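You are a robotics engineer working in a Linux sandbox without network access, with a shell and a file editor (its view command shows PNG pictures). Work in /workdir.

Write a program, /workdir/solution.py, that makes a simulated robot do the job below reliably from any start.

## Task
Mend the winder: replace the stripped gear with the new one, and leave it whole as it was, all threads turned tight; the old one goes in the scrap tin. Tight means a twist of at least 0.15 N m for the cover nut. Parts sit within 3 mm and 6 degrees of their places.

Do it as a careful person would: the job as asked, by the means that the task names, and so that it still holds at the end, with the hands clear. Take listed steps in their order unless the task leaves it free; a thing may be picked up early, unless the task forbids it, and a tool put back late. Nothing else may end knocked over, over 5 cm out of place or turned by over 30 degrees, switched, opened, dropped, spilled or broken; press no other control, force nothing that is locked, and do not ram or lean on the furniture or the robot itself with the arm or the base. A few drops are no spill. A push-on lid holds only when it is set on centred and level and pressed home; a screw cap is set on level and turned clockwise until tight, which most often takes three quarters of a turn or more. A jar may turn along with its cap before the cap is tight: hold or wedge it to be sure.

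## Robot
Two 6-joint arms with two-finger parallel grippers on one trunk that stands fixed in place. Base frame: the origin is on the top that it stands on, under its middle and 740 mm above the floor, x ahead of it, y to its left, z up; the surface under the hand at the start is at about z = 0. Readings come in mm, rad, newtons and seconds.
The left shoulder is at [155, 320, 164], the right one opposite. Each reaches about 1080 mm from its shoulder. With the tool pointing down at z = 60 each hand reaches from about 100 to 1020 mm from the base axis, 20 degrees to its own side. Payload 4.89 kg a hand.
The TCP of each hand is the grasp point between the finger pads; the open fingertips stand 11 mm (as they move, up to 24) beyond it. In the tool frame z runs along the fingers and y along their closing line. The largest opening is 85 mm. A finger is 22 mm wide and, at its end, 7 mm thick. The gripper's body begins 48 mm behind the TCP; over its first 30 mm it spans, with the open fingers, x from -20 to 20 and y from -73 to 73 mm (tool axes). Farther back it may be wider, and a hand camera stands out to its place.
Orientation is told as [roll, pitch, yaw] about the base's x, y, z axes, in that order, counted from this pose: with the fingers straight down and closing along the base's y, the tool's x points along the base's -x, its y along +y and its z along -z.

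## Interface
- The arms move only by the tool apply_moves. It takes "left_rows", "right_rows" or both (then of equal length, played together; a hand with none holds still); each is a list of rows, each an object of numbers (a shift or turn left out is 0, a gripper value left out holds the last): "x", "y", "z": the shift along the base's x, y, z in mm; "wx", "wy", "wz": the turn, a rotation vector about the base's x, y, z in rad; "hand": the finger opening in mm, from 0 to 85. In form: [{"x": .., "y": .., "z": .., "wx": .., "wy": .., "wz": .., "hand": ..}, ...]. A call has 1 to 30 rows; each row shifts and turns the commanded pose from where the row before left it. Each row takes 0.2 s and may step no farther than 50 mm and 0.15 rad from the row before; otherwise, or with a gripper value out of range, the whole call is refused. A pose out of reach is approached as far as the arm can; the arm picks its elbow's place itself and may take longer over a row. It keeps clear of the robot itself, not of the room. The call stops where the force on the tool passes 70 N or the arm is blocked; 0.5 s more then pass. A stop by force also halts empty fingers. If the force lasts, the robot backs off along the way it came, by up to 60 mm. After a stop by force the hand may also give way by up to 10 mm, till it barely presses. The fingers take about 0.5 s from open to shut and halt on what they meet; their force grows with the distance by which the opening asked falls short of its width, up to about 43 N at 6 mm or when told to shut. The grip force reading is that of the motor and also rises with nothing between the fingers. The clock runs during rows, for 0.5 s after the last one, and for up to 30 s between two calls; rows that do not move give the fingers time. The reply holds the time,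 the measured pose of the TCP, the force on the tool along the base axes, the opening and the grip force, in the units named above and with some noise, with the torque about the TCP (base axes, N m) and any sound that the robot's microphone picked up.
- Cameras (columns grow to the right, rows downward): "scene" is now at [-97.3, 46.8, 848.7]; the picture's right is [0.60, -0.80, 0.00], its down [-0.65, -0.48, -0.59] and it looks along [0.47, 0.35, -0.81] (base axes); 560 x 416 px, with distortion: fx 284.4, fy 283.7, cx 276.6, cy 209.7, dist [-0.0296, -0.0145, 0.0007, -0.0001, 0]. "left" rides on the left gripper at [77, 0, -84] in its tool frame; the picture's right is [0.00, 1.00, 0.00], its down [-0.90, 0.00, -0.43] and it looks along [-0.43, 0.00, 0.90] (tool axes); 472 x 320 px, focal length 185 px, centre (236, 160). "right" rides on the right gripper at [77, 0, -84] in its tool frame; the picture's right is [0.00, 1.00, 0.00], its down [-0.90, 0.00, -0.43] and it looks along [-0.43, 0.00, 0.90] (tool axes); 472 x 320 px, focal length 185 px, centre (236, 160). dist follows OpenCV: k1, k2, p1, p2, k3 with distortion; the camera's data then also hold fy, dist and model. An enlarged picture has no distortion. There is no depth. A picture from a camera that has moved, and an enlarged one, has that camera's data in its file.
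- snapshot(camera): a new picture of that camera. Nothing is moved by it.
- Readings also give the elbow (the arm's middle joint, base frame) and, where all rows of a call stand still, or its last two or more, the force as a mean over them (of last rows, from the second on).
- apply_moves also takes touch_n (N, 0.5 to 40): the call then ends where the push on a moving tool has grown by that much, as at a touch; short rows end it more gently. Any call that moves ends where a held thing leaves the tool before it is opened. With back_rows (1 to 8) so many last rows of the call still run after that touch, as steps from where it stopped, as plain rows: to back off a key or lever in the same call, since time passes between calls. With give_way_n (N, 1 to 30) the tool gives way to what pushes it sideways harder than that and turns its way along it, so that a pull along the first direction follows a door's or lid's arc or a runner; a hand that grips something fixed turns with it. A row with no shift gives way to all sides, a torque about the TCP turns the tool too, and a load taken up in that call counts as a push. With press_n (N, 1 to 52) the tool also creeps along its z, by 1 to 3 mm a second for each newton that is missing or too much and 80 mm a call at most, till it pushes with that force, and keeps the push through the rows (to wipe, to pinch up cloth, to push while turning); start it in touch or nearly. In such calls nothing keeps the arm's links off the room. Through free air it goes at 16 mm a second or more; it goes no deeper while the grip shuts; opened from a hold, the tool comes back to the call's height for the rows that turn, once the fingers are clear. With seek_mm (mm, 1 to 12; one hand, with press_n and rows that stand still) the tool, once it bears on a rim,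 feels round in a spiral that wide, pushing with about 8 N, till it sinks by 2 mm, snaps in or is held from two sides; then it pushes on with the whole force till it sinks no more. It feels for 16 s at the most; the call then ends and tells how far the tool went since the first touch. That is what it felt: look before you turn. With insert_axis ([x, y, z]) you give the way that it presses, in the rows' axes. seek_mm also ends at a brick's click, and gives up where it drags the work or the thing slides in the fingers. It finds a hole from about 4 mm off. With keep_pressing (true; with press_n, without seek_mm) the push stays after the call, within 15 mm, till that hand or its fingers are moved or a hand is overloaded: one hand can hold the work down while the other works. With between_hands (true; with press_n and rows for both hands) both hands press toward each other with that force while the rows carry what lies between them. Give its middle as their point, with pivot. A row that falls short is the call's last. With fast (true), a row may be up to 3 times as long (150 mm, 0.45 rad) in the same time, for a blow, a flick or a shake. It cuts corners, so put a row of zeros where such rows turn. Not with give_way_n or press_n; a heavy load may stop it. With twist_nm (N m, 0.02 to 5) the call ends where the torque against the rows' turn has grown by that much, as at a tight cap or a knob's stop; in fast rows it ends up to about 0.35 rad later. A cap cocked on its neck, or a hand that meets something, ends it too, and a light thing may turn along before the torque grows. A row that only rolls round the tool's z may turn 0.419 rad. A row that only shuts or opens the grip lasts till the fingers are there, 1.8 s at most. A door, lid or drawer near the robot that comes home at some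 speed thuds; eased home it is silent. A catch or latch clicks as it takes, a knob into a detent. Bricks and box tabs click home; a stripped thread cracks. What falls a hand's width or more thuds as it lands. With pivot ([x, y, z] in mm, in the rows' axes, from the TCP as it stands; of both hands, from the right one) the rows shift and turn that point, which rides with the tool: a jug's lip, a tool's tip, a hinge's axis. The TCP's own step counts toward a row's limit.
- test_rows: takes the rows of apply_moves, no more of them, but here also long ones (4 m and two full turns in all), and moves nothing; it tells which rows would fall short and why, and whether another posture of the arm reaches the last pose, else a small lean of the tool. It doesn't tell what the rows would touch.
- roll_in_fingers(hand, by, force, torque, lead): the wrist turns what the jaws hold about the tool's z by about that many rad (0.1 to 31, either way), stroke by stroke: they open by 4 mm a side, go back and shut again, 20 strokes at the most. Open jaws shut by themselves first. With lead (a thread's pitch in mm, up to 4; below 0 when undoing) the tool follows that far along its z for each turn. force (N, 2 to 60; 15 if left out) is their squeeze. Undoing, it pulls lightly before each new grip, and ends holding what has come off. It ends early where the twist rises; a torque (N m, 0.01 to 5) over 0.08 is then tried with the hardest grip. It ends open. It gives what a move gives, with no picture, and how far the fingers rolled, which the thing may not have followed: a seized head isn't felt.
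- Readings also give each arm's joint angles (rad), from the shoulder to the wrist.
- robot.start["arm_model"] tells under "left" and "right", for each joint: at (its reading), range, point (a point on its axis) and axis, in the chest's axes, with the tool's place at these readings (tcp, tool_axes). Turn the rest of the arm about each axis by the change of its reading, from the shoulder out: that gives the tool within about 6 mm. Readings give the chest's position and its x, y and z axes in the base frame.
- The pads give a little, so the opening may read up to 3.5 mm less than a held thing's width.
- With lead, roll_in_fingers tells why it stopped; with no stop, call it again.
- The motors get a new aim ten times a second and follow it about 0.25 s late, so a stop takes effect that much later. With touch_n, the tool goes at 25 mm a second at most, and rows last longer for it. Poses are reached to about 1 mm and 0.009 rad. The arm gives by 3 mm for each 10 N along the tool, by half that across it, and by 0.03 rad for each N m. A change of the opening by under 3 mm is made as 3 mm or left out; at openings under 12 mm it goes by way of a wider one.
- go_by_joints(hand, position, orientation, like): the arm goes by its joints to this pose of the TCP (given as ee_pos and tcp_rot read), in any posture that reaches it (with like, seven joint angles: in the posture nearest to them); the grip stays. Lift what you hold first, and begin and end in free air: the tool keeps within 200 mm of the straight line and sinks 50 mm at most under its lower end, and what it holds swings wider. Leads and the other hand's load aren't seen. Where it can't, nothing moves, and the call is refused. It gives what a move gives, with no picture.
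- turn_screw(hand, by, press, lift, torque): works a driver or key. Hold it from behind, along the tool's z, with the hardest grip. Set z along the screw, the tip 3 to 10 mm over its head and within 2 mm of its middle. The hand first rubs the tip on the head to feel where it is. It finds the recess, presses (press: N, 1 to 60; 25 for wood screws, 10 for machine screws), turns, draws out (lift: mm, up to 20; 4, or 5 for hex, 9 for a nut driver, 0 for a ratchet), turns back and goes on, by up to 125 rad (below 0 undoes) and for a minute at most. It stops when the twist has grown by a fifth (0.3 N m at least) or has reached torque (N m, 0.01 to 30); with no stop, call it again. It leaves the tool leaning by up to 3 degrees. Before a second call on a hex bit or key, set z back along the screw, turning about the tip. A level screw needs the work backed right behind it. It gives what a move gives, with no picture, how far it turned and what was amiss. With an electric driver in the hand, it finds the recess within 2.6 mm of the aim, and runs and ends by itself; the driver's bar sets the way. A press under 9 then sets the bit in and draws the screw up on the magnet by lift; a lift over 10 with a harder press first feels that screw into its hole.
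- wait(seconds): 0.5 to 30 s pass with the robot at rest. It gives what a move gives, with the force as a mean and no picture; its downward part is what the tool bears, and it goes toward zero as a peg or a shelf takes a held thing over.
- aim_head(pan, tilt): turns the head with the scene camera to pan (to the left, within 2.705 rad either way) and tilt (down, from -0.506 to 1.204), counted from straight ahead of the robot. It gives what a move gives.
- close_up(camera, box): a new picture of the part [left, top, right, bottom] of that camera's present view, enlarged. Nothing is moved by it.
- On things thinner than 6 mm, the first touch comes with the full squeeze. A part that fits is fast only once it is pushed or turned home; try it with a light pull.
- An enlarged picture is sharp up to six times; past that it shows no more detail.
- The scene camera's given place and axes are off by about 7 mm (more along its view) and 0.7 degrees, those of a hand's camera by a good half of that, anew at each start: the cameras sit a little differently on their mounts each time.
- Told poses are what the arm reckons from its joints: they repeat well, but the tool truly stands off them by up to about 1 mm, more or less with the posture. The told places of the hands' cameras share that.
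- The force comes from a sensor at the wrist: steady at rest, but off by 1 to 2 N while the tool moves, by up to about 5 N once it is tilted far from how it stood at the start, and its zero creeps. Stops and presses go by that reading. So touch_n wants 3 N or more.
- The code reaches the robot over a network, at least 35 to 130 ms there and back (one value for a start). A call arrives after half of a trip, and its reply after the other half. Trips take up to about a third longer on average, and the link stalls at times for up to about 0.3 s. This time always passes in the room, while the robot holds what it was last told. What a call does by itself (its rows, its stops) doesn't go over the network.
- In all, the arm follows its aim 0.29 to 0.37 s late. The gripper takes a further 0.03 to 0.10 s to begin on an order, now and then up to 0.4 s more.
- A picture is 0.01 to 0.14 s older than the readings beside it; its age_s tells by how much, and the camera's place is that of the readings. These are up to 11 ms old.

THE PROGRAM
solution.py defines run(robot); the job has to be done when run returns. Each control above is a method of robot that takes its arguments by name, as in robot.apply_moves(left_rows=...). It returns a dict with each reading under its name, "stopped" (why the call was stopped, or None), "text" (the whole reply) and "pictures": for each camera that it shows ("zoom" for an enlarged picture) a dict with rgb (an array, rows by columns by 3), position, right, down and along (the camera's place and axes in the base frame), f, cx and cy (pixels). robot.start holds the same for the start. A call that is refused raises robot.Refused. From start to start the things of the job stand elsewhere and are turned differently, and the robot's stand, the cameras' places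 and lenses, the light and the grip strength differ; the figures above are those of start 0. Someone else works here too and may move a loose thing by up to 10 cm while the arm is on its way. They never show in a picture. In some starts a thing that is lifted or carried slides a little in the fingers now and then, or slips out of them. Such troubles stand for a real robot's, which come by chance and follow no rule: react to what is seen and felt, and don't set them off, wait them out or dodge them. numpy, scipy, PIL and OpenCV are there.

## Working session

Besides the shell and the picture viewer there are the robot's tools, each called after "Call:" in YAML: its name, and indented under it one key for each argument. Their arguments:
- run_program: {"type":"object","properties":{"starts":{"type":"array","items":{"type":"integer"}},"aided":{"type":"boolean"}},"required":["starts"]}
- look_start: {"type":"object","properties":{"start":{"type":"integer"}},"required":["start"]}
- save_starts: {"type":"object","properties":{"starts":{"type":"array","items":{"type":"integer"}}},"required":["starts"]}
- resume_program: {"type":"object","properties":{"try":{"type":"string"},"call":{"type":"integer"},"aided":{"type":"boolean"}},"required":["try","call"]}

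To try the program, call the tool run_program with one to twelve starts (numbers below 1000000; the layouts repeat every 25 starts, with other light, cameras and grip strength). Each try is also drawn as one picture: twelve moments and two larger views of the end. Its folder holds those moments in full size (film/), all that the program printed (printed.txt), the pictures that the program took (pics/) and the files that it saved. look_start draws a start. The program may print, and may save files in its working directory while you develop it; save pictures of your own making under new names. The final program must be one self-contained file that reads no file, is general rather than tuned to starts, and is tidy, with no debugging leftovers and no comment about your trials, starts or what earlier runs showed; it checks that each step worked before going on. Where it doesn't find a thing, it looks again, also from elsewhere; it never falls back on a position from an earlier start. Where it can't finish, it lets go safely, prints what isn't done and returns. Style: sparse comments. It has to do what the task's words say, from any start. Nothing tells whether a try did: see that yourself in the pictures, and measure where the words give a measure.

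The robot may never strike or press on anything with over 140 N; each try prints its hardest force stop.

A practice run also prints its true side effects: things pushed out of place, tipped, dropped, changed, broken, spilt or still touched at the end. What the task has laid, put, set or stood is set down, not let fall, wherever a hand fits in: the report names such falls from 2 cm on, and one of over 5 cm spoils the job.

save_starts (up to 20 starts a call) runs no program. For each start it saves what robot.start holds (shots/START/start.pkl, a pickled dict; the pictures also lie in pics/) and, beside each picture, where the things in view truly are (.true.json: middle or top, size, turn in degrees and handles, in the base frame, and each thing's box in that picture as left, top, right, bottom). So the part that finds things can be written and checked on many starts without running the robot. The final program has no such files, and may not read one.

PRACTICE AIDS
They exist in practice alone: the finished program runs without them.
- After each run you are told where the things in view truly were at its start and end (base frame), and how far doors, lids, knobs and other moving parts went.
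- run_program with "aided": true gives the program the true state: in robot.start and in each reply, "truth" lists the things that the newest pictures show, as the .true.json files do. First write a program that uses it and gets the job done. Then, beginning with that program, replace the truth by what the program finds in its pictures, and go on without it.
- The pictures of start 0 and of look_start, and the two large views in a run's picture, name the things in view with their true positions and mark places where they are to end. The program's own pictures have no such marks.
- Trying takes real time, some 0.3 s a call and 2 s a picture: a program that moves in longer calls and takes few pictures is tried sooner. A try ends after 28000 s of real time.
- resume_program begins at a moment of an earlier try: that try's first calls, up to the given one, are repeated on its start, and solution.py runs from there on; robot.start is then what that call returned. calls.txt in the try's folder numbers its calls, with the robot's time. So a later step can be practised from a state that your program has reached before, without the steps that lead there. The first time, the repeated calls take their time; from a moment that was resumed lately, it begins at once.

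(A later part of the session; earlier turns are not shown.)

```bash
cd /workdir/dev; ls; cat tail.py; cat build.py
```

```text
build.py
chk.py
dims.py
dv.py
e1.py
e2.py
e3.py
e4.py
e5.py
e6.py
e7.py
e8.py
ed.py
lib0.py
lib1.py
lint.py
lv.py
mo.pkl
mo2.pkl
mont.py
p1.py
p2.py
p3.py
p4.py
p5.py
pm.py
sol.py
sol_old.py
t1.py
t10.py
t11.py
t12.py
t13.py
t14.py
t15.py
t16.py
t17.py
t18.py
t19.py
t2.py
t20.py
t21.py
t22.py
t23.py
t24.py
t25.py
t26.py
t27.py
t28.py
t3.py
t4.py
t5.py
t6.py
t7.py
t8.py
t9.py
tail.py
tail_drop.py
v2.py
vcore.py
import pickle, time, traceback
np.set_printoptions(precision=2,suppress=True,linewidth=220)
LOG=open('log.txt','w'); ST=dict(truth=None,clock=0,n=0,calls=0,tests=0,t0=time.time())
def log(*a): print('%6.1f c%d'%(ST['clock'],ST['calls']),*a,file=LOG,flush=True)
class Proxy:
    def __init__(s,r): s._r=r
    def __getattr__(s,k):
        f=getattr(s._r,k)
        if k in('start','Refused'): return f
        def g(**kw):
            if ST['clock']>OPT.get('cap',9999) or ST['tests']>1500: raise RuntimeError('cap')
            r=f(**kw); ST['calls']+=1; ST['clock']=r.get('clock',ST['clock'])
            if r.get('truth') is not None and k in('snapshot','close_up'): ST['truth']=r['truth']
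            if k in('snapshot','close_up'): ST['pic']=r['pictures']['zoom' if k=='close_up' else kw['camera']]
            if k=='test_rows':
                ST['tests']+=1
                if 'every row is in reach' not in r['text']: log('      test',r['text'][:130].replace('\n',' '))
            if k=='apply_moves':
                sd='left' if 'left_rows' in kw else 'right'; rows=kw[sd+'_rows']
                ex=[l[:150] for l in r['text'].split('\n') if not l.startswith(('left_','right_','clock','chest','head pan','left joints','right joints','stopped in'))]
                log('      mv',sd[0],len(rows),{a:b for a,b in kw.items() if 'rows' not in a} or '','p',r[sd+'_ee_pos'],r[sd+'_tcp_rot'],'F',r[sd+'_force'],'Mz',r[sd+'_moment'][2],'g',r[sd+'_finger_gap'],(r['stopped'] or '')[10:75],ex or '')
            return r
        return g
NAMES={'winder':('ball winder',(0,-14.5,55.5)),'scrap tin':('scrap tin',(0,0,12)),'stripped gear':('stripped gear',(0,0,11)),'new gear':('gear',(0,0,11)),'cover':('gear cover',(0,17.4,11.5)),'nut':('cover nut',(0,0,10)),'core':('winding core',(0,0,39))}
def err(part):
    if part.local is None: return ''
    n,o=NAMES[part.name]; c=put(part.frame,o); out='at %s y%.0f t%.0f'%(part.frame[:3,3].round(1),np.degrees(yaw_of(part.frame)),np.degrees(tilt_of(part.frame)))
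    ts=[t for t in ST['truth'] or [] if t['name']==n and 'centre' in t]
    if ts:
        t=min(ts,key=lambda t:np.linalg.norm(t['centre']-c)); out+=' ERR %s true y%.0f t%.0f'%((c-t['centre']).round(1),t['yaw']+90,t['tilt'])
    return out
_fit=fit; FITS=[]
def fit(*a,**k):
    r=_fit(*a,**k); FITS.append((round(float(r[1]),2),round(float(r[2]),2))); return r
def wrap(cls,name,depth):
    f=getattr(cls,name)
    def g(self,*a,**k):
        part=next((x for x in a if isinstance(x,Part)),None); del FITS[:]
        if depth<2: log('  '*depth+'>',name,part.name if part else '')
        before=part.local.copy() if name=='check_hold' else None
        r=f(self,*a,**k)
        log('  '*depth+'<',name,part.name if part else '',r if isinstance(r,(bool,np.bool_,list)) else '',err(part) if part else '',sorted(FITS)[::-1][:3] if depth==2 else '',
            '' if before is None else 'd %s %s'%((part.local-before)[:3,3],np.degrees(Rotation.from_matrix(part.local[:3,:3]@before[:3,:3].T).as_rotvec()).round(1)))
        return r
    setattr(cls,name,g)
for n in('take','park','line_up','close_on','bring','offer','locate','pull_core','unscrew','tighten','sweep','hunt','examine','pick_up','scan','nudge','drag','set_down'): wrap(Mender,n,1)
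for n in('sight','find','check_hold'): wrap(Mender,n,2)
_look=Mender.look
def look(self,points=None):
    v=_look(self,points); ST['n']+=1
    part=None if points is None else next((p for p in self.parts if p.local is not None and len(p.points)==len(points) and np.allclose(p.cloud,points)),None)
    pickle.dump(dict(pic=ST['pic'],tool=v.tool,gap=v.gap,gain=self.gain,mount=self.mount.copy(),truth=ST['truth'],part=part and self.parts.index(part),held=self.hand.load and self.parts.index(self.hand.load),
        frames=[None if p.local is None or p.lost else p.frame for p in self.parts]),open('v%03d_%s.pkl'%(ST['n'],part.name.split()[0] if part else 'all' if points is None else 'spot'),'wb'))
    log('    view',ST['n']); return v
Mender.look=look
def state(m):
    return dict(mount=m.mount,gain=m.gain,table=m.table and m.table.__dict__,eye=m.eye,load=m.hand.load and m.parts.index(m.hand.load),parts=[(None if p.on is None else 'hand' if p.on is m.hand else m.parts.index(p.on),p.local,p.lost) for p in m.parts])
def restore(m,s):
    m.mount[:]=s['mount']; m.gain=s['gain']; m.eye=s['eye']; m.table=Table.__new__(Table); m.table.__dict__=s['table']; m.hand.load=s['load'] and m.parts[s['load']]
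    for p,(on,l,lost) in zip(m.parts,s['parts']): p.on=None if on is None else m.hand if on=='hand' else m.parts[on]; p.local=l; p.lost=lost
_att=Mender.attempt; _steps=Mender.steps
def attempt(self,step,*a):
    k=ST['step']=ST.get('step',OPT.get('first',0)-1)+1
    pickle.dump(state(self),open('state%d.pkl'%k,'wb'))
    log('STEP',k,step.__name__,'real %.0f'%(time.time()-ST['t0'])); r=_att(self,step,*a)
    if step.__name__=='survey':
        log('mount',np.degrees(self.mount[:3]),self.mount[3:],'gain',self.gain,FITS[-1:]); [log('   ',p.name,err(p)) for p in(self.winder,self.new,self.tin)]
    return r
Mender.attempt=attempt
def steps(self):
    if 'STATE' in globals(): restore(self,pickle.loads(STATE))
    if 'only' in OPT: return [_steps(self)[k] for k in OPT['only']]
    return _steps(self)[OPT.get('first',0):OPT.get('last',99)]
Mender.steps=steps
import builtins
def print(*a,**k):
    if 'file' not in k and str(a[0]).startswith(('Setback','Stopped')): log('SNAG',*a)
    builtins.print(*a,**k)
_best=Silhouettes.best
def best(self,rounds=3):
    r=_best(self,rounds)
    if r[0]>.3 or rounds==3: log('      sil',rounds,'%.2f'%r[0],put(r[1],self.part.middle).round(0),'t%.0f'%np.degrees(tilt_of(r[1])),'n',len(self.patches))
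    return r
Silhouettes.best=best
RNG=np.random.default_rng(); DROPS=dict(OPT.get('drop',{})); _move=Arm.move
def move(self,stops,opening=None,step=48.0):
    p=self.load
    if p and DROPS.get(p.name) and np.linalg.norm((stops[-1]-self.aim)[:2,3])>60 and RNG.random()<OPT.get('chance',1):
        DROPS[p.name]-=1; fr=self.path(stops,28.0); d=np.array([np.linalg.norm((f-fr[0])[:2,3]) for f in fr])
        k=int(np.argmax(d>(RNG.uniform(0.02,OPT.get('far',.9)) if not OPT.get('farcore') else RNG.uniform(.75,.95) if fr[-1][1,3]<fr[0][1,3] else RNG.uniform(.05,.3))*d[-1])); rows=rows_along(fr[:k+2]); rows[k-1]['hand']=min(85,self.gap+25); rows=[dict(z=45.)]*int(OPT.get('farcore',0))+rows
        log('DROP',p.name,(fr[k]@p.local)[:3,3].round(0)); self.play(rows+[STILL]); self.play([{'z':45.}]*2); self.play([{'hand':0}])
    return _move(self,stops,opening,step)
Arm.move=move
_close=Mender.close_on; _hold=Mender.hold; _push=Arm.push; _pick=Mender.pick_up
SL=dict(slide=RNG.random()<OPT.get('slide',0),nosnap=RNG.random()<OPT.get('nosnap',0),nudge=RNG.random()<OPT.get('nudge',0),by=0)
def close_on(self,part,goal,width):
    if SL['slide'] and part is self.core and part.on is None and not part.awry:
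        SL['slide']=False; SL['by']=RNG.uniform(30,43); log('SLIDE',SL['by']); goal=raised(goal,SL['by']); width-=SL['by']*.11
    return _close(self,part,goal,width)
def hold(self,part):
    _hold(self,part); part.local[2,3]+=SL['by']; SL['by']=0
def push(self,force,steps,step):
    if force==34 and SL['nosnap']: SL['nosnap']=False; log('NOSNAP'); force=9
    return _push(self,force,steps,step)
def pick_up(self,part):
    if SL['nudge']: SL['nudge']=False; log('NUDGE'); self.nudge(part); raise Snag('nudged')
    return _pick(self,part)
Mender.close_on=close_on; Mender.hold=hold; Arm.push=push; Mender.pick_up=pick_up
if RNG.random()<OPT.get('roomy',0): ROOMY=10**6; log('ROOMY')
_parking=Mender.parking; _bring=Mender.bring
def parking(self,part,radius):
    r=_parking(self,part,radius)
    if part is self.cover and OPT.get('farpark') and len(r)>14:
        k=int(RNG.integers(12,len(r)-1)); log('FARPARK',r[k:]); r=[(c+20*(i<k),s) for i,(c,s) in enumerate(r)]
    if part is self.core and OPT.get('farcore') and not ST.get('fc'):
        ST['fc']=1; r=[(0,np.array([RNG.uniform(330,430),RNG.uniform(-130,-60)]))]; r=[q for q in r if np.linalg.norm(q[1]-self.new.frame[:2,3])>110] or _parking(self,part,radius)
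    return r
def bring(self,part):
    g=_bring(self,part)
    if part in self.nuts and OPT.get('spin'):
        a=pose(put(g,part.local[:3,3])); by=RNG.choice([-.35,.35]); log('SPIN',by); g=a@flat(0,0,0,by)@np.linalg.inv(a)@g
    return g
Mender.parking=parking; Mender.bring=bring
if RNG.random()<OPT.get('stretch',0): STRETCH=2000; log('STRETCH')
_run=run
def run(robot):
    ST['truth']=robot.start.get('truth')
    if 'left' not in robot.start.get('pictures',{}): robot.start['pictures']=robot.snapshot(camera='left')['pictures']
    try: _run(Proxy(robot))
    except Exception: print(traceback.format_exc()[-400:] if 'cap' not in traceback.format_exc()[-9:] else 'cap')
    print('t',ST['clock'],'real %.0f'%(time.time()-ST['t0']),'tests',ST['tests'],'views',ST['n'])
import sys
src=''.join(open(f'/workdir/dev/p{i}.py').read() for i in range(1,6))
open('/workdir/dev/sol.py','w').write(src)
if len(sys.argv)>1:
    src+='\nOPT=dict(%s)\n'%(','.join(sys.argv[2:]))+open('/workdir/dev/'+sys.argv[1]).read()
open('/workdir/solution.py','w').write(src)
compile(src,'solution.py','exec'); print(len(src.splitlines()),'lines')
```

```bash
cd /workdir/dev; cat p3.py
```

```text
# The arms; a hand's frame is upright when its fingers point down, with the camera on its -x side

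FLIP = pose(axes=DOWN)
STILL = {"z": 0.0}


class Snag(Exception):
    """A step did not work out."""


class Missing(Snag):
    """A part was looked for everywhere in vain."""


def raised(frame, by):
    return pose(frame[:3, 3] + UP * by, frame[:3, :3])


def lean_of(frame):
    axis = np.cross(UP, frame[:3, 2])
    return axis * tilt_of(frame) / max(np.linalg.norm(axis), 1e-9)


def wrapped(angle):
    return (angle + math.pi) % (2 * math.pi) - math.pi


def row(a, b):
    spin = Rotation.from_matrix(b[:3, :3] @ a[:3, :3].T).as_rotvec()
    return dict(zip(("x", "y", "z", "wx", "wy", "wz"), map(float, np.r_[b[:3, 3] - a[:3, 3], spin])))


def rows_along(frames):
    return [row(a, b) for a, b in zip(frames, frames[1:])]


STRETCH = 780.0
WRIST_STATIONS = [(25, 0), (50, 0), (75, 0), (100, -10), (100, 30), (100, 65), (100, 100), (100, 135)]
WRIST_RADII = np.array([48, 48, 48, 50, 55, 70, 84, 84])
HAND_BODY = [drum(42, -150, -75), drum(50, -290, -150), brick((30, 98), (-23, 23), (-125, -74))]


@functools.lru_cache(maxsize=None)
def hand_points(gap):
    return np.vstack([skin(finger_blocks(gap), 7.0), skin(HAND_BODY, 13.0)]) @ DOWN


@functools.lru_cache(maxsize=None)
def hand_faces(gap):
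    return [np.unique(ConvexHull(block @ DOWN).equations.round(4), axis=0) for block in finger_blocks(gap) + HAND_BODY]


def outside_hand(points, gap):
    """How far at least the points (in the hand's frame) lie outside the hand; below 0 if one is within."""
    return min((points @ faces[:, :3].T + faces[:, 3]).max(1).min(initial=99) for faces in hand_faces(gap))


class Arm:
    def __init__(self, robot, side):
        self.robot, self.side, self.reply = robot, side, robot.start
        model = robot.start["arm_model"][side]
        self.foot = np.add(robot.start["chest position"], model["point"][0])[:2]
        self.offset = np.dot(np.subtract(model["tcp"], model["point"][0]), model["axis"][1])
        self.wrist_limit = model["range"][-1][1] - 0.12
        self.aim, self.load = self.frame, None

    def read(self, key):
        return np.array(self.reply[f"{self.side}_{key}"], float)

    @property
    def frame(self):
        return pose(self.read("ee_pos"), Rotation.from_euler("xyz", self.read("tcp_rot")).as_matrix())

    @property
    def gap(self):
        return float(self.read("finger_gap"))

    @property
    def wrist(self):
        return self.read("joint angles")[-1]

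    @property
    def slack(self):
        return self.load.slack if self.load else 0.0

    def carrying(self, stops):
        """The way through the stops, raised by the load's slack."""
        return [raised(stop, self.slack) for stop in (self.aim, *stops)]

    def wrist_axes(self, frame):
        """The top of the wrist at this pose, and the directions of its two links."""
        top = put(frame, UP * 242)
        x, y = top[:2] - self.foot
        swing = math.atan2(y, x) - math.asin(np.clip(self.offset / math.hypot(x, y), -1, 1))
        across = np.array([-math.sin(swing), math.cos(swing), 0.0])
        inward = np.cross(frame[:3, 2], across)
        return top, inward / np.linalg.norm(inward), -np.sign(self.offset) * across

    def allows(self, frame):
        """Whether the pose leaves the wrist within its range and the elbow well bent."""
        stretch = np.linalg.norm(self.wrist_axes(frame)[0][:2] - self.foot)
        return abs(self.wrist_at(frame)) <= self.wrist_limit and stretch < STRETCH

    def wrist_line(self, frame):
        top, inward, across = self.wrist_axes(frame)
        return top + np.dot(WRIST_STATIONS, [inward, across])

    def wrist_at(self, frame):
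        """The wrist's reading at this pose, give or take whole turns."""
        def angle(at):
            x, y, _ = self.wrist_axes(at)[1] @ at[:3, :3]
            return math.atan2(y, -x)
        return wrapped(self.wrist + angle(frame) - angle(self.frame))

    def between(self, a, b, step=48.0, angle=0.145):
        """Poses after a up to b, turning the way round that the wrist allows."""
        spin = wrapped(yaw_of(b) - yaw_of(a))
        spin += 2 * math.pi * round((self.wrist_at(b) - self.wrist_at(a) - spin) / (2 * math.pi))
        lean, bend = lean_of(a), lean_of(b) - lean_of(a)
        n = max(1, math.ceil(apart(a, b) / step), math.ceil((abs(spin) + np.linalg.norm(bend)) / angle))
        return [pose(a[:3, 3] + t * (b - a)[:3, 3], turn(lean + t * bend) @ turn(UP * (yaw_of(a) + t * spin)))
                for t in np.arange(1, n + 1) / n]

    def path(self, stops, step=48.0, angle=0.145):
        frames = [self.aim]
        for stop in stops:
            if not np.allclose(stop, frames[-1], atol=1e-4):
                frames += self.between(frames[-1], stop, step, angle)
        return frames

    def can_reach(self, stops):
        rows = rows_along(self.path(stops, 150.0, 0.6))
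        if any(abs(self.wrist_at(stop)) > self.wrist_limit + 0.04 for stop in stops) or len(rows) > 30:
            return False
        try:
            return "every row is in reach" in self.robot.test_rows(**{self.side + "_rows": rows or [STILL]})["text"]
        except self.robot.Refused:
            return False

    def play(self, rows, free=True, **options):
        """Plays rows; tells whether they were stopped. `free` says that the hand touches nothing fixed."""
        for start in range(0, len(rows), 30):
            chunk = rows[start:start + 30]
            if self.follow(self.robot.apply_moves(**{self.side + "_rows": chunk}, **options), chunk, free):
                return True
        return False

    def follow(self, reply, rows, free):
        """Keeps track of the commanded pose, which the rows count from."""
        self.reply = reply
        for r in rows:
            shift, spin = [r.get(k, 0) for k in "xyz"], [r.get(k, 0) for k in ("wx", "wy", "wz")]
            self.aim = pose(self.aim[:3, 3] + shift, turn(spin) @ self.aim[:3, :3])
        error = np.array(list(row(self.aim, self.frame).values()))
        astray = free and (np.linalg.norm(error[:3]) > 3 or np.linalg.norm(error[3:]) > 0.03)
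        share = 1.0 if reply["stopped"] or astray else 0.5 if free else 0.0
        self.aim = pose(self.aim[:3, 3] + share * error[:3], turn(share * error[3:]) @ self.aim[:3, :3])
        if self.load and (self.gap < 7 or "left the tool" in (reply["stopped"] or "")):
            part, self.load = self.load, None
            part.place(part.frame)
            part.lost = part.fallen = True
            raise Snag(f"the {part.name} left the fingers")
        return bool(reply["stopped"])

    def move(self, stops, opening=None, step=48.0):
        rows = rows_along(self.path(stops, min(step, 28.0) if self.load else step)) + [STILL]
        if opening is not None:
            rows[0] = dict(rows[0], hand=opening)
        if self.play(rows) or apart(self.frame, stops[-1]) > 6:
            raise Snag(f"the {self.side} arm did not get where it was sent")

    def relax(self):
        """Takes the push off whatever the hand bears on."""
        self.play([row(self.aim, self.frame), STILL], free=False)

    def lift(self, by, step=25.0):
        self.move([raised(self.aim, by)], step=step)

    def settle(self, goal, within=0.9):
        """Takes up what is left of the way by the measured pose."""
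        for _ in range(3):
            error = row(self.frame, goal)
            askew = np.linalg.norm([error[k] for k in ("wx", "wy", "wz")])
            if apart(self.frame, goal) > 8 or askew > 0.1:
                self.move([goal], step=25.0)
            elif askew > 0.014:
                self.play([error, STILL])
            elif math.hypot(error["x"], error["y"]) > within or abs(error["z"]) > 2:
                self.play([{k: error[k] for k in "xyz"}, STILL])
            else:
                return

    def feel(self, rise, force=4.0, free=True):
        """Goes straight up or down till it meets something; tells whether it did."""
        n = math.ceil(abs(rise) / 4)
        return self.play([{"z": rise / n}] * n, free, touch_n=force)

    def push(self, force, steps, step):
        """Pushes down by steps, giving way sideways, up to this force; tells whether something snapped in."""
        for _ in range(steps):
            fx, fy, fz = self.read("force")
            if fz > force or "snap" in self.reply["text"]:
                break
            self.play([{"x": 0.12 * fx, "y": 0.12 * fy, "z": -step}, STILL], free=False)
        snapped = "snap" in self.reply["text"]
        self.relax()
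        return snapped

    def grip(self, opening):
        self.play([{"hand": opening}], free=False)
```

```bash
cd /workdir/dev; cat p4.py
```

```text
# Looking and getting about

SAFE_HEIGHT = 340.0
HELPER_REST = flat(380, -340, SAFE_HEIGHT)
LOOKOUTS = ((300, 200, 0.0), (260, 60, QUARTER), (340, 0, 0.0), (400, 420, 0.0), (330, 300, -QUARTER))
COARSE, FINE, CLOSE = (8, 6, 4, 3, 2, 1.5), (5, 3, 2, 1.3, 1.2), (1.8, 1.5, 1.2, 1.2)
ROOMY = 1000  # cells of the chart on which the cover has room


class Bench:
    def __init__(self, robot):
        self.robot = robot
        self.hand, self.helper = Arm(robot, "left"), Arm(robot, "right")
        self.mount, self.gain, self.table, self.dice = np.zeros(6), 1.0, None, np.random.default_rng(0)
        self.camera = View(robot.start["pictures"]["left"], self.mount, self.hand.frame @ FLIP, self.hand.gap)
        self.eye = np.linalg.inv(self.hand.frame) @ self.camera.told
        self.winder, self.tin = Part("winder", WINDER), Part("scrap tin", TIN)
        self.old = OldGear("stripped gear", OLD_GEAR, flat(0, 0, 20))
        self.new = NewGear("new gear", NEW_GEAR, flat(0, 0, 20))
        self.cover, self.core = Cover("cover", COVER, flat(0, 0, 43)), Core("core", CORE, flat(0, 40, 52))
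        self.nuts = [Nut("nut", NUT, flat(x, 0, 48)) for x in (STUD_X, -STUD_X)]
        self.parts = [self.winder, self.tin, self.old, self.new, self.cover, *self.nuts, self.core]

    def known(self, *but):
        return [part for part in self.parts if part.local is not None and not part.lost and part not in but]

    def look(self, points=None):
        """A picture from the left hand, enlarged on the points if some are given."""
        zoom = 1.0
        if points is not None:
            q = put(np.linalg.inv(self.hand.frame @ self.eye), points)
            uv = q[:, :2] / np.maximum(q[:, 2:], 20) * self.camera.f + self.camera.centre
            size = np.array(self.camera.rgb.shape[1::-1], float)
            zoom = min(5.0, *(size / (np.ptp(uv, axis=0) + 34)))
        if zoom < 1.2:
            picture = self.robot.snapshot(camera="left")["pictures"]["left"]
        else:
            half = size / zoom / 2
            middle = np.clip((uv.min(0) + uv.max(0)) / 2, half + 0.01, size - half - 0.01)
            box = np.r_[middle - half, middle + half].tolist()
            picture = self.robot.close_up(camera="left", box=box)["pictures"]["zoom"]
        tool = camera_frame(picture) @ np.linalg.inv(self.eye) @ FLIP
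        return View(picture, self.mount, tool, self.hand.gap, self.gain)

    def setting(self, part):
        """The part's shape with what rides on it, and the blocks of everything else."""
        riders = [other for other in self.known() if other.on is part]
        blocks = part.form.blocks + [put(other.local, block) for other in riders for block in other.form.blocks]
        return Shape(part.form.edges, blocks), [block for other in self.known(part, *riders) for block in other.blocks]

    def spread(self, part, depth=0.0):
        return [8, 8, depth, depth / 500, depth / 500, 0.3 if part in self.nuts or not part.round else 0]

    def seated(self, part):
        return part.on is self.winder

    def in_tin(self, part):
        x, y, z = put(np.linalg.inv(self.tin.frame) @ part.frame, part.middle)
        return abs(x) < 45 and abs(y) < 35 and z < 20 + part.height / 2

    def sight(self, part, views=None):
        """Looks whether the part is about where it is thought to be, and corrects its place."""
        if self.seated(part) and not self.sight(self.winder):
            return False
        form, others = self.setting(part)
        reaches = CLOSE if self.seated(part) and part not in self.nuts else FINE
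        frame, share, seen = fit(form, part.frame, views or [self.look(part.cloud)], self.spread(part), reaches, others)
        if share < (0.8 if part is self.winder and apart(frame, part.frame) > 1.5 else 0.55) or seen < 0.12:
            return False
        part.place(frame, part.on)
        return True

    def find(self, part, views, centre, radius, form=None, depth=0.0):
        """Searches pictures for the part standing on the table."""
        own, others = self.setting(part)
        form, best, best_mark = form or own, None, 0.5
        for view in views:
            for start in search(form, view, 0.0, centre, radius, not part.round, others):
                frame, share, seen = fit(form, start, [view], self.spread(part, depth), COARSE, others)
                around = view.project(put(frame, ring(part.radius + 14, 0, DARK)[None, :, :3]))
                shown = sample(view.roof_with(others), around, 999) < -9
                mark = share - 0.5 * np.sum(shown & (sample(view.bare, around, 0) == 0)) / max(shown.sum(), 1)
                if mark > best_mark and seen > 0.35:
                    best, best_mark = frame, mark
        if best is None:
            return False
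        part.place(flat(*best[:2, 3], 0, yaw_of(part.frame if part.round and part.local is not None else best)))
        part.lost = False
        return True

    def things(self, *but):
        return np.vstack([self.table.points, *(part.cloud for part in self.known(*but))])

    def gauge(self, arm, opening, skip=None):
        """A function that tells how far the hand and its load are from everything else at a pose."""
        things = self.things(skip, arm.load)
        tree, points = cKDTree(things), hand_points(round(opening))
        if arm.load and arm.load is not skip:
            points = np.vstack([points, put(arm.load.local, arm.load.points)])

        def clearance(frame):
            world, wrist = put(frame, points), arm.wrist_line(frame)
            distance, nearest = tree.query(world, distance_upper_bound=20)
            close = put(np.linalg.inv(frame), things[np.unique(nearest[distance < 20])])
            above = world[:, 2] - self.table.at(self.table.height, world[:, :2])
            return min(20, distance.min(), 1.5 * outside_hand(close, round(opening)), 4 * above.min(),
                       np.min(np.minimum(tree.query(wrist, distance_upper_bound=105)[0], wrist[:, 2]) - WRIST_RADII))
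        return clearance

    def route(self, arm, goal, opening, then):
        """Stops of a low, clear way to the goal from which the arm can go on to `then`; None if there is none."""
        clearance, start = self.gauge(arm, opening), arm.aim
        ends = [(end, clearance(end)) for end in (start, goal)]

        def clear(frames):
            for at in frames:
                need = min(room + np.linalg.norm((at - end)[:2, 3]) / 2 + 30 * np.abs(at - end)[:3, :3].max()
                           for end, room in ends)
                if clearance(at) < min(need, 16) - 2:
                    return False
            return True

        if clear(arm.between(start, goal, 12)) and arm.can_reach([*arm.carrying([goal]), *then]):
            return [goal]
        middle = (start + goal)[:2, 3] / 2 - arm.foot
        wide = arm.foot + middle * max(1.0, 340 / np.linalg.norm(middle))
        for detour, least in ((False, 0), (True, 0), (True, 170)):
            for z in np.arange(max(start[2, 3], goal[2, 3], least), SAFE_HEIGHT + 80, 12):
                up, over = raised(start, z - start[2, 3]), raised(goal, z - goal[2, 3])
                across = [up] + [pose((*wide, z), end[:3, :3]) for end in (start, goal) if detour] + [over]
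                if clear(frame for a, b in zip(across, across[1:]) for frame in arm.between(a, b, 15)):
                    descent = min(map(clearance, arm.between(over, goal, 10)))
                    if descent > min(4, ends[1][1] - 1) and arm.can_reach([*arm.carrying([*across, goal]), *then]):
                        return [*across, goal]
                    break
        return None

    def approach(self, goals, rise=0.0, opening=None, skip=None, arm=None):
        """Goes to `rise` above the best of the goals that is clear and in reach; returns that pose.

        A goal is a cost, a pose and maybe a later pose that has to be possible too."""
        arm = arm or self.hand
        gap = arm.gap if opening is None else opening
        clearance, ranked = self.gauge(arm, gap, skip or arm.load), []
        for cost, *poses in goals:
            for at in poses:
                room, out = clearance(at), at[:2, 3] - arm.foot
                if room < 2 or not arm.allows(at):
                    break
                cramped = max(0.0, (250 - np.linalg.norm(out)) / 200 - at[:2, 2] @ out / np.linalg.norm(out))
                cost += 4 * tilt_of(at) + 0.15 * abs(arm.wrist_at(at) - arm.wrist) + max(0, 15 - room) / 3 + 8 * cramped
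            else:
                ranked.append((cost, poses))
        options = (poses for _, poses in sorted(ranked, key=first)
                   if all(clearance(raised(poses[0], z)) > 2 for z in np.arange(rise, 0, -8)))
        for poses in itertools.islice(options, 40):
            stops = self.route(arm, raised(poses[0], rise), gap, poses)
            if stops:
                arm.move(arm.carrying(stops), opening)
                if arm.slack:
                    arm.feel(-arm.slack)
                return poses[0]
        raise Snag("no clear way was found")

    def look_down_on(self, point, height, yaw):
        """Brings the camera over a point, at this yaw or the nearest that can be had."""
        ahead = 77 - 0.14 * (height + 84 - point[2])
        goals = [(abs(by) + more / 60, flat(*point[:2], height + more, yaw + by) @ flat(ahead, 0))
                 for by in np.arange(-3, 4) * 0.5 for more in (0, 60, 130)]
        self.approach(goals, opening=None if self.hand.load else 85)

    def look_around(self, point, height, points=None):
        """Slanting pictures of a point from up to three sides."""
        views = []
        for bearing in (2.1, 0.0, -2.1)[::1 if self.hand.wrist > 0 else -1]:
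            goals = []
            for by, z in itertools.product(np.arange(-3, 4) * 0.45, (height, height + 80)):
                eye = flat(*point[:2], z, bearing + by) @ flat(-0.55 * (z + 84 - point[2]), 0)
                behind_shoulder = max(0.0, 270 - np.linalg.norm(eye[:2, 3] - self.hand.foot))
                cost = 2 * abs(by) + (z - height) / 60 + behind_shoulder / 25
                goals += [(cost + 0.2 * abs(twist), eye @ flat(0, 0, 0, twist) @ flat(77, 0))
                          for twist in np.arange(-2, 3) * 0.6]
            with contextlib.suppress(Snag):
                self.approach(goals, opening=85)
                views.append(self.look(points))
        return views

    def look_out(self, x, y, yaw):
        self.hand.move([raised(self.hand.aim, max(0, SAFE_HEIGHT - self.hand.aim[2, 3])), flat(x, y, SAFE_HEIGHT, yaw)],
                       None if self.hand.load else 85)
        return self.look()

    def rest_helper(self):
        aim = self.helper.aim
        self.helper.move([raised(aim, max(0, SAFE_HEIGHT - aim[2, 3])), HELPER_REST])

    def survey(self):
        """Finds the winder, learns how the camera sits from three views of it, then finds the gear and the tin."""
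        self.rest_helper()
        fitted = [self.cover, *self.nuts, self.core]
        whole = joined(WINDER, fitted)
        for lookout in LOOKOUTS:
            raw = self.look_out(*lookout).rgb / self.gain
            self.gain = TABLE_COLOUR / np.maximum(np.median(raw[10:170, 90:380].reshape(-1, 3), axis=0), 10)
            views = [self.look()]
            if self.find(self.winder, views, lookout, 300, whole, 6.0):
                break
        else:
            raise Snag("the winder was not found")
        for part in [self.old, *fitted]:
            part.on, part.local = self.winder, part.seat
        self.map_table(views)
        for yaw in (QUARTER, 0, -QUARTER):
            self.look_down_on(self.cover.frame[:3, 3], 190, yaw)
            views += [self.look(), self.look(self.cover.cloud)]
        spread, reaches = [20, 20, 0, 0, 0, 0.2], (12, *COARSE, 1.2, 1.2)
        frame, share, _ = fit(whole, self.winder.frame, views, spread, reaches, mount=self.mount)
        if share < 0.7:
            self.mount[:] = 0
            raise Snag("the views of the winder did not agree")
        self.winder.place(frame)
        wide = views[:1] + views[1::2]
        for part in (self.new, self.tin):
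            if not self.find(part, wide, frame[:2, 3], 420):
                self.locate(part)
        self.map_table(wide)
        for lookout in LOOKOUTS[1:]:
            if np.sum(self.table.room > self.cover.radius + 10) < ROOMY:
                wide.append(self.look_out(*lookout))
                self.map_table(wide)

    def map_table(self, views):
        blocks = [block for part in self.known() for block in part.blocks]
        self.table = Table(views, blocks, self.winder.frame[:2, 3], self.hand.foot)

    def scan(self, part):
        """Looks for the part standing on the table: from above its last place, then from the lookouts."""
        if part.local is not None:
            last = part.frame[:3, 3] * (1, 1, 0)
            for height, yaw, radius in ((170, yaw_of(self.hand.aim), 130), (240, QUARTER, 220), (240, -QUARTER, 220)):
                self.look_down_on(last, height + (part is self.winder) * 50, yaw)
                views = [self.look()]
                if self.find(part, views, last, radius):
                    self.sight(part, views)
                    return True
            if part.colour:
                return False
        return any(self.find(part, [self.look_out(*lookout)], lookout, 380) for lookout in LOOKOUTS)

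    def hunt(self, part):
        """Looks for the part lying any way up, around its last place."""
        last = put((self.winder if part.local is None else part).frame, part.middle) * (1, 1, 0)
        twins = [put(twin.frame, twin.middle) for twin in self.known(part) if twin.form is part.form]
        for shift in ((0, 0), (0, -200), (-170, 0), (0, 200), (170, 0), (40, 40)):
            centre = last + (*shift, 0)
            views, likely = self.look_around(centre, 200), []
            if len(views) < 2:
                continue
            self.sight(self.winder, views)
            others = self.setting(part)[1]
            for point in blobs(part, views, others, centre):
                mark, frame = Silhouettes(part, views, others, point).best(2)
                point = put(frame, part.middle)
                if mark > 0.3 and all(np.linalg.norm(point - other) > 18 for other in twins):
                    likely.append((mark, point))
            if any(self.examine(part, point) for _, point in sorted(likely, key=first, reverse=True)[:2]):
                return True
        return False

    def examine(self, part, point):
        """Looks closely whether the part lies at this point, and how."""
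        views = self.look_around(point, point[2] + 130, point + brick(*[(-1.3 * part.span, 1.3 * part.span)] * 3))
        others = self.setting(part)[1]
        outlines = Silhouettes(part, views, others, point)
        mark, frame = outlines.best()
        starts, lean = [frame] * (tilt_of(frame) < 0.6), 0.2
        if part in self.nuts and tilt_of(frame) < 2:
            level = outlines.rested(flat(*put(frame, part.middle)) @ pose(-part.middle))
            starts, lean = [level @ flat(0, 0, 0, by) for by in (0, 0.21, 0.42)], 0.0
        spread = [5, 5, 5 * outlines.propped, lean, lean, 0.3]
        reaches = (4, 3, 2, 2, 1.5, 1.2) if part.round else (*COARSE, 1.5, 1.2)
        form = part.standing_form or part.form
        fits = [fit(form, start, views, spread, reaches, others) for start in starts if views]
        fitted, share, _ = max(fits, key=lambda option: option[1], default=(None, 0, 0))
        if share > 0.45 and mark > 0.3:
            self.note(part, fitted)
        elif mark > (0.6 if part is self.new else 0.45):
            self.note(part, frame)
        else:
            return False
        return True

    def note(self, part, frame):
        """Takes a part that was found as on its seat, standing in the tin or on the table, or else lying awry."""
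        yaw = yaw_of(part.frame if part.round and part.local is not None else frame)
        *off, up = (np.linalg.inv(self.winder.frame) @ frame - part.seat)[:3, 3]
        part.place(frame)
        part.lost = False
        if tilt_of(frame) > 0.12:
            return
        twist = wrapped(yaw - yaw_of(self.winder.frame))
        if np.linalg.norm(off) < 2.5 and -4 < up < part.entry and (part.round or abs(twist) < 0.1):
            part.on, part.local = self.winder, raised(part.seat, up * (up > 2.5)) @ flat(0, 0, 0, twist * part.round)
        elif frame[2, 3] < 8 and self.in_tin(part):
            part.place(flat(*frame[:2, 3], 4, yaw), self.tin)
        elif frame[2, 3] < 8:
            part.place(flat(*frame[:2, 3], 0, yaw))

    def locate(self, part):
        """Finds a part that is not where it was."""
        if part.on is self.winder:
            self.locate(self.winder)
            found = not part.lost and self.sight(part)
        else:
            found = not part.lost and self.scan(part)
        if not found and not (part.colour and self.hunt(part)):
            raise Missing(f"the {part.name} was not found")
```

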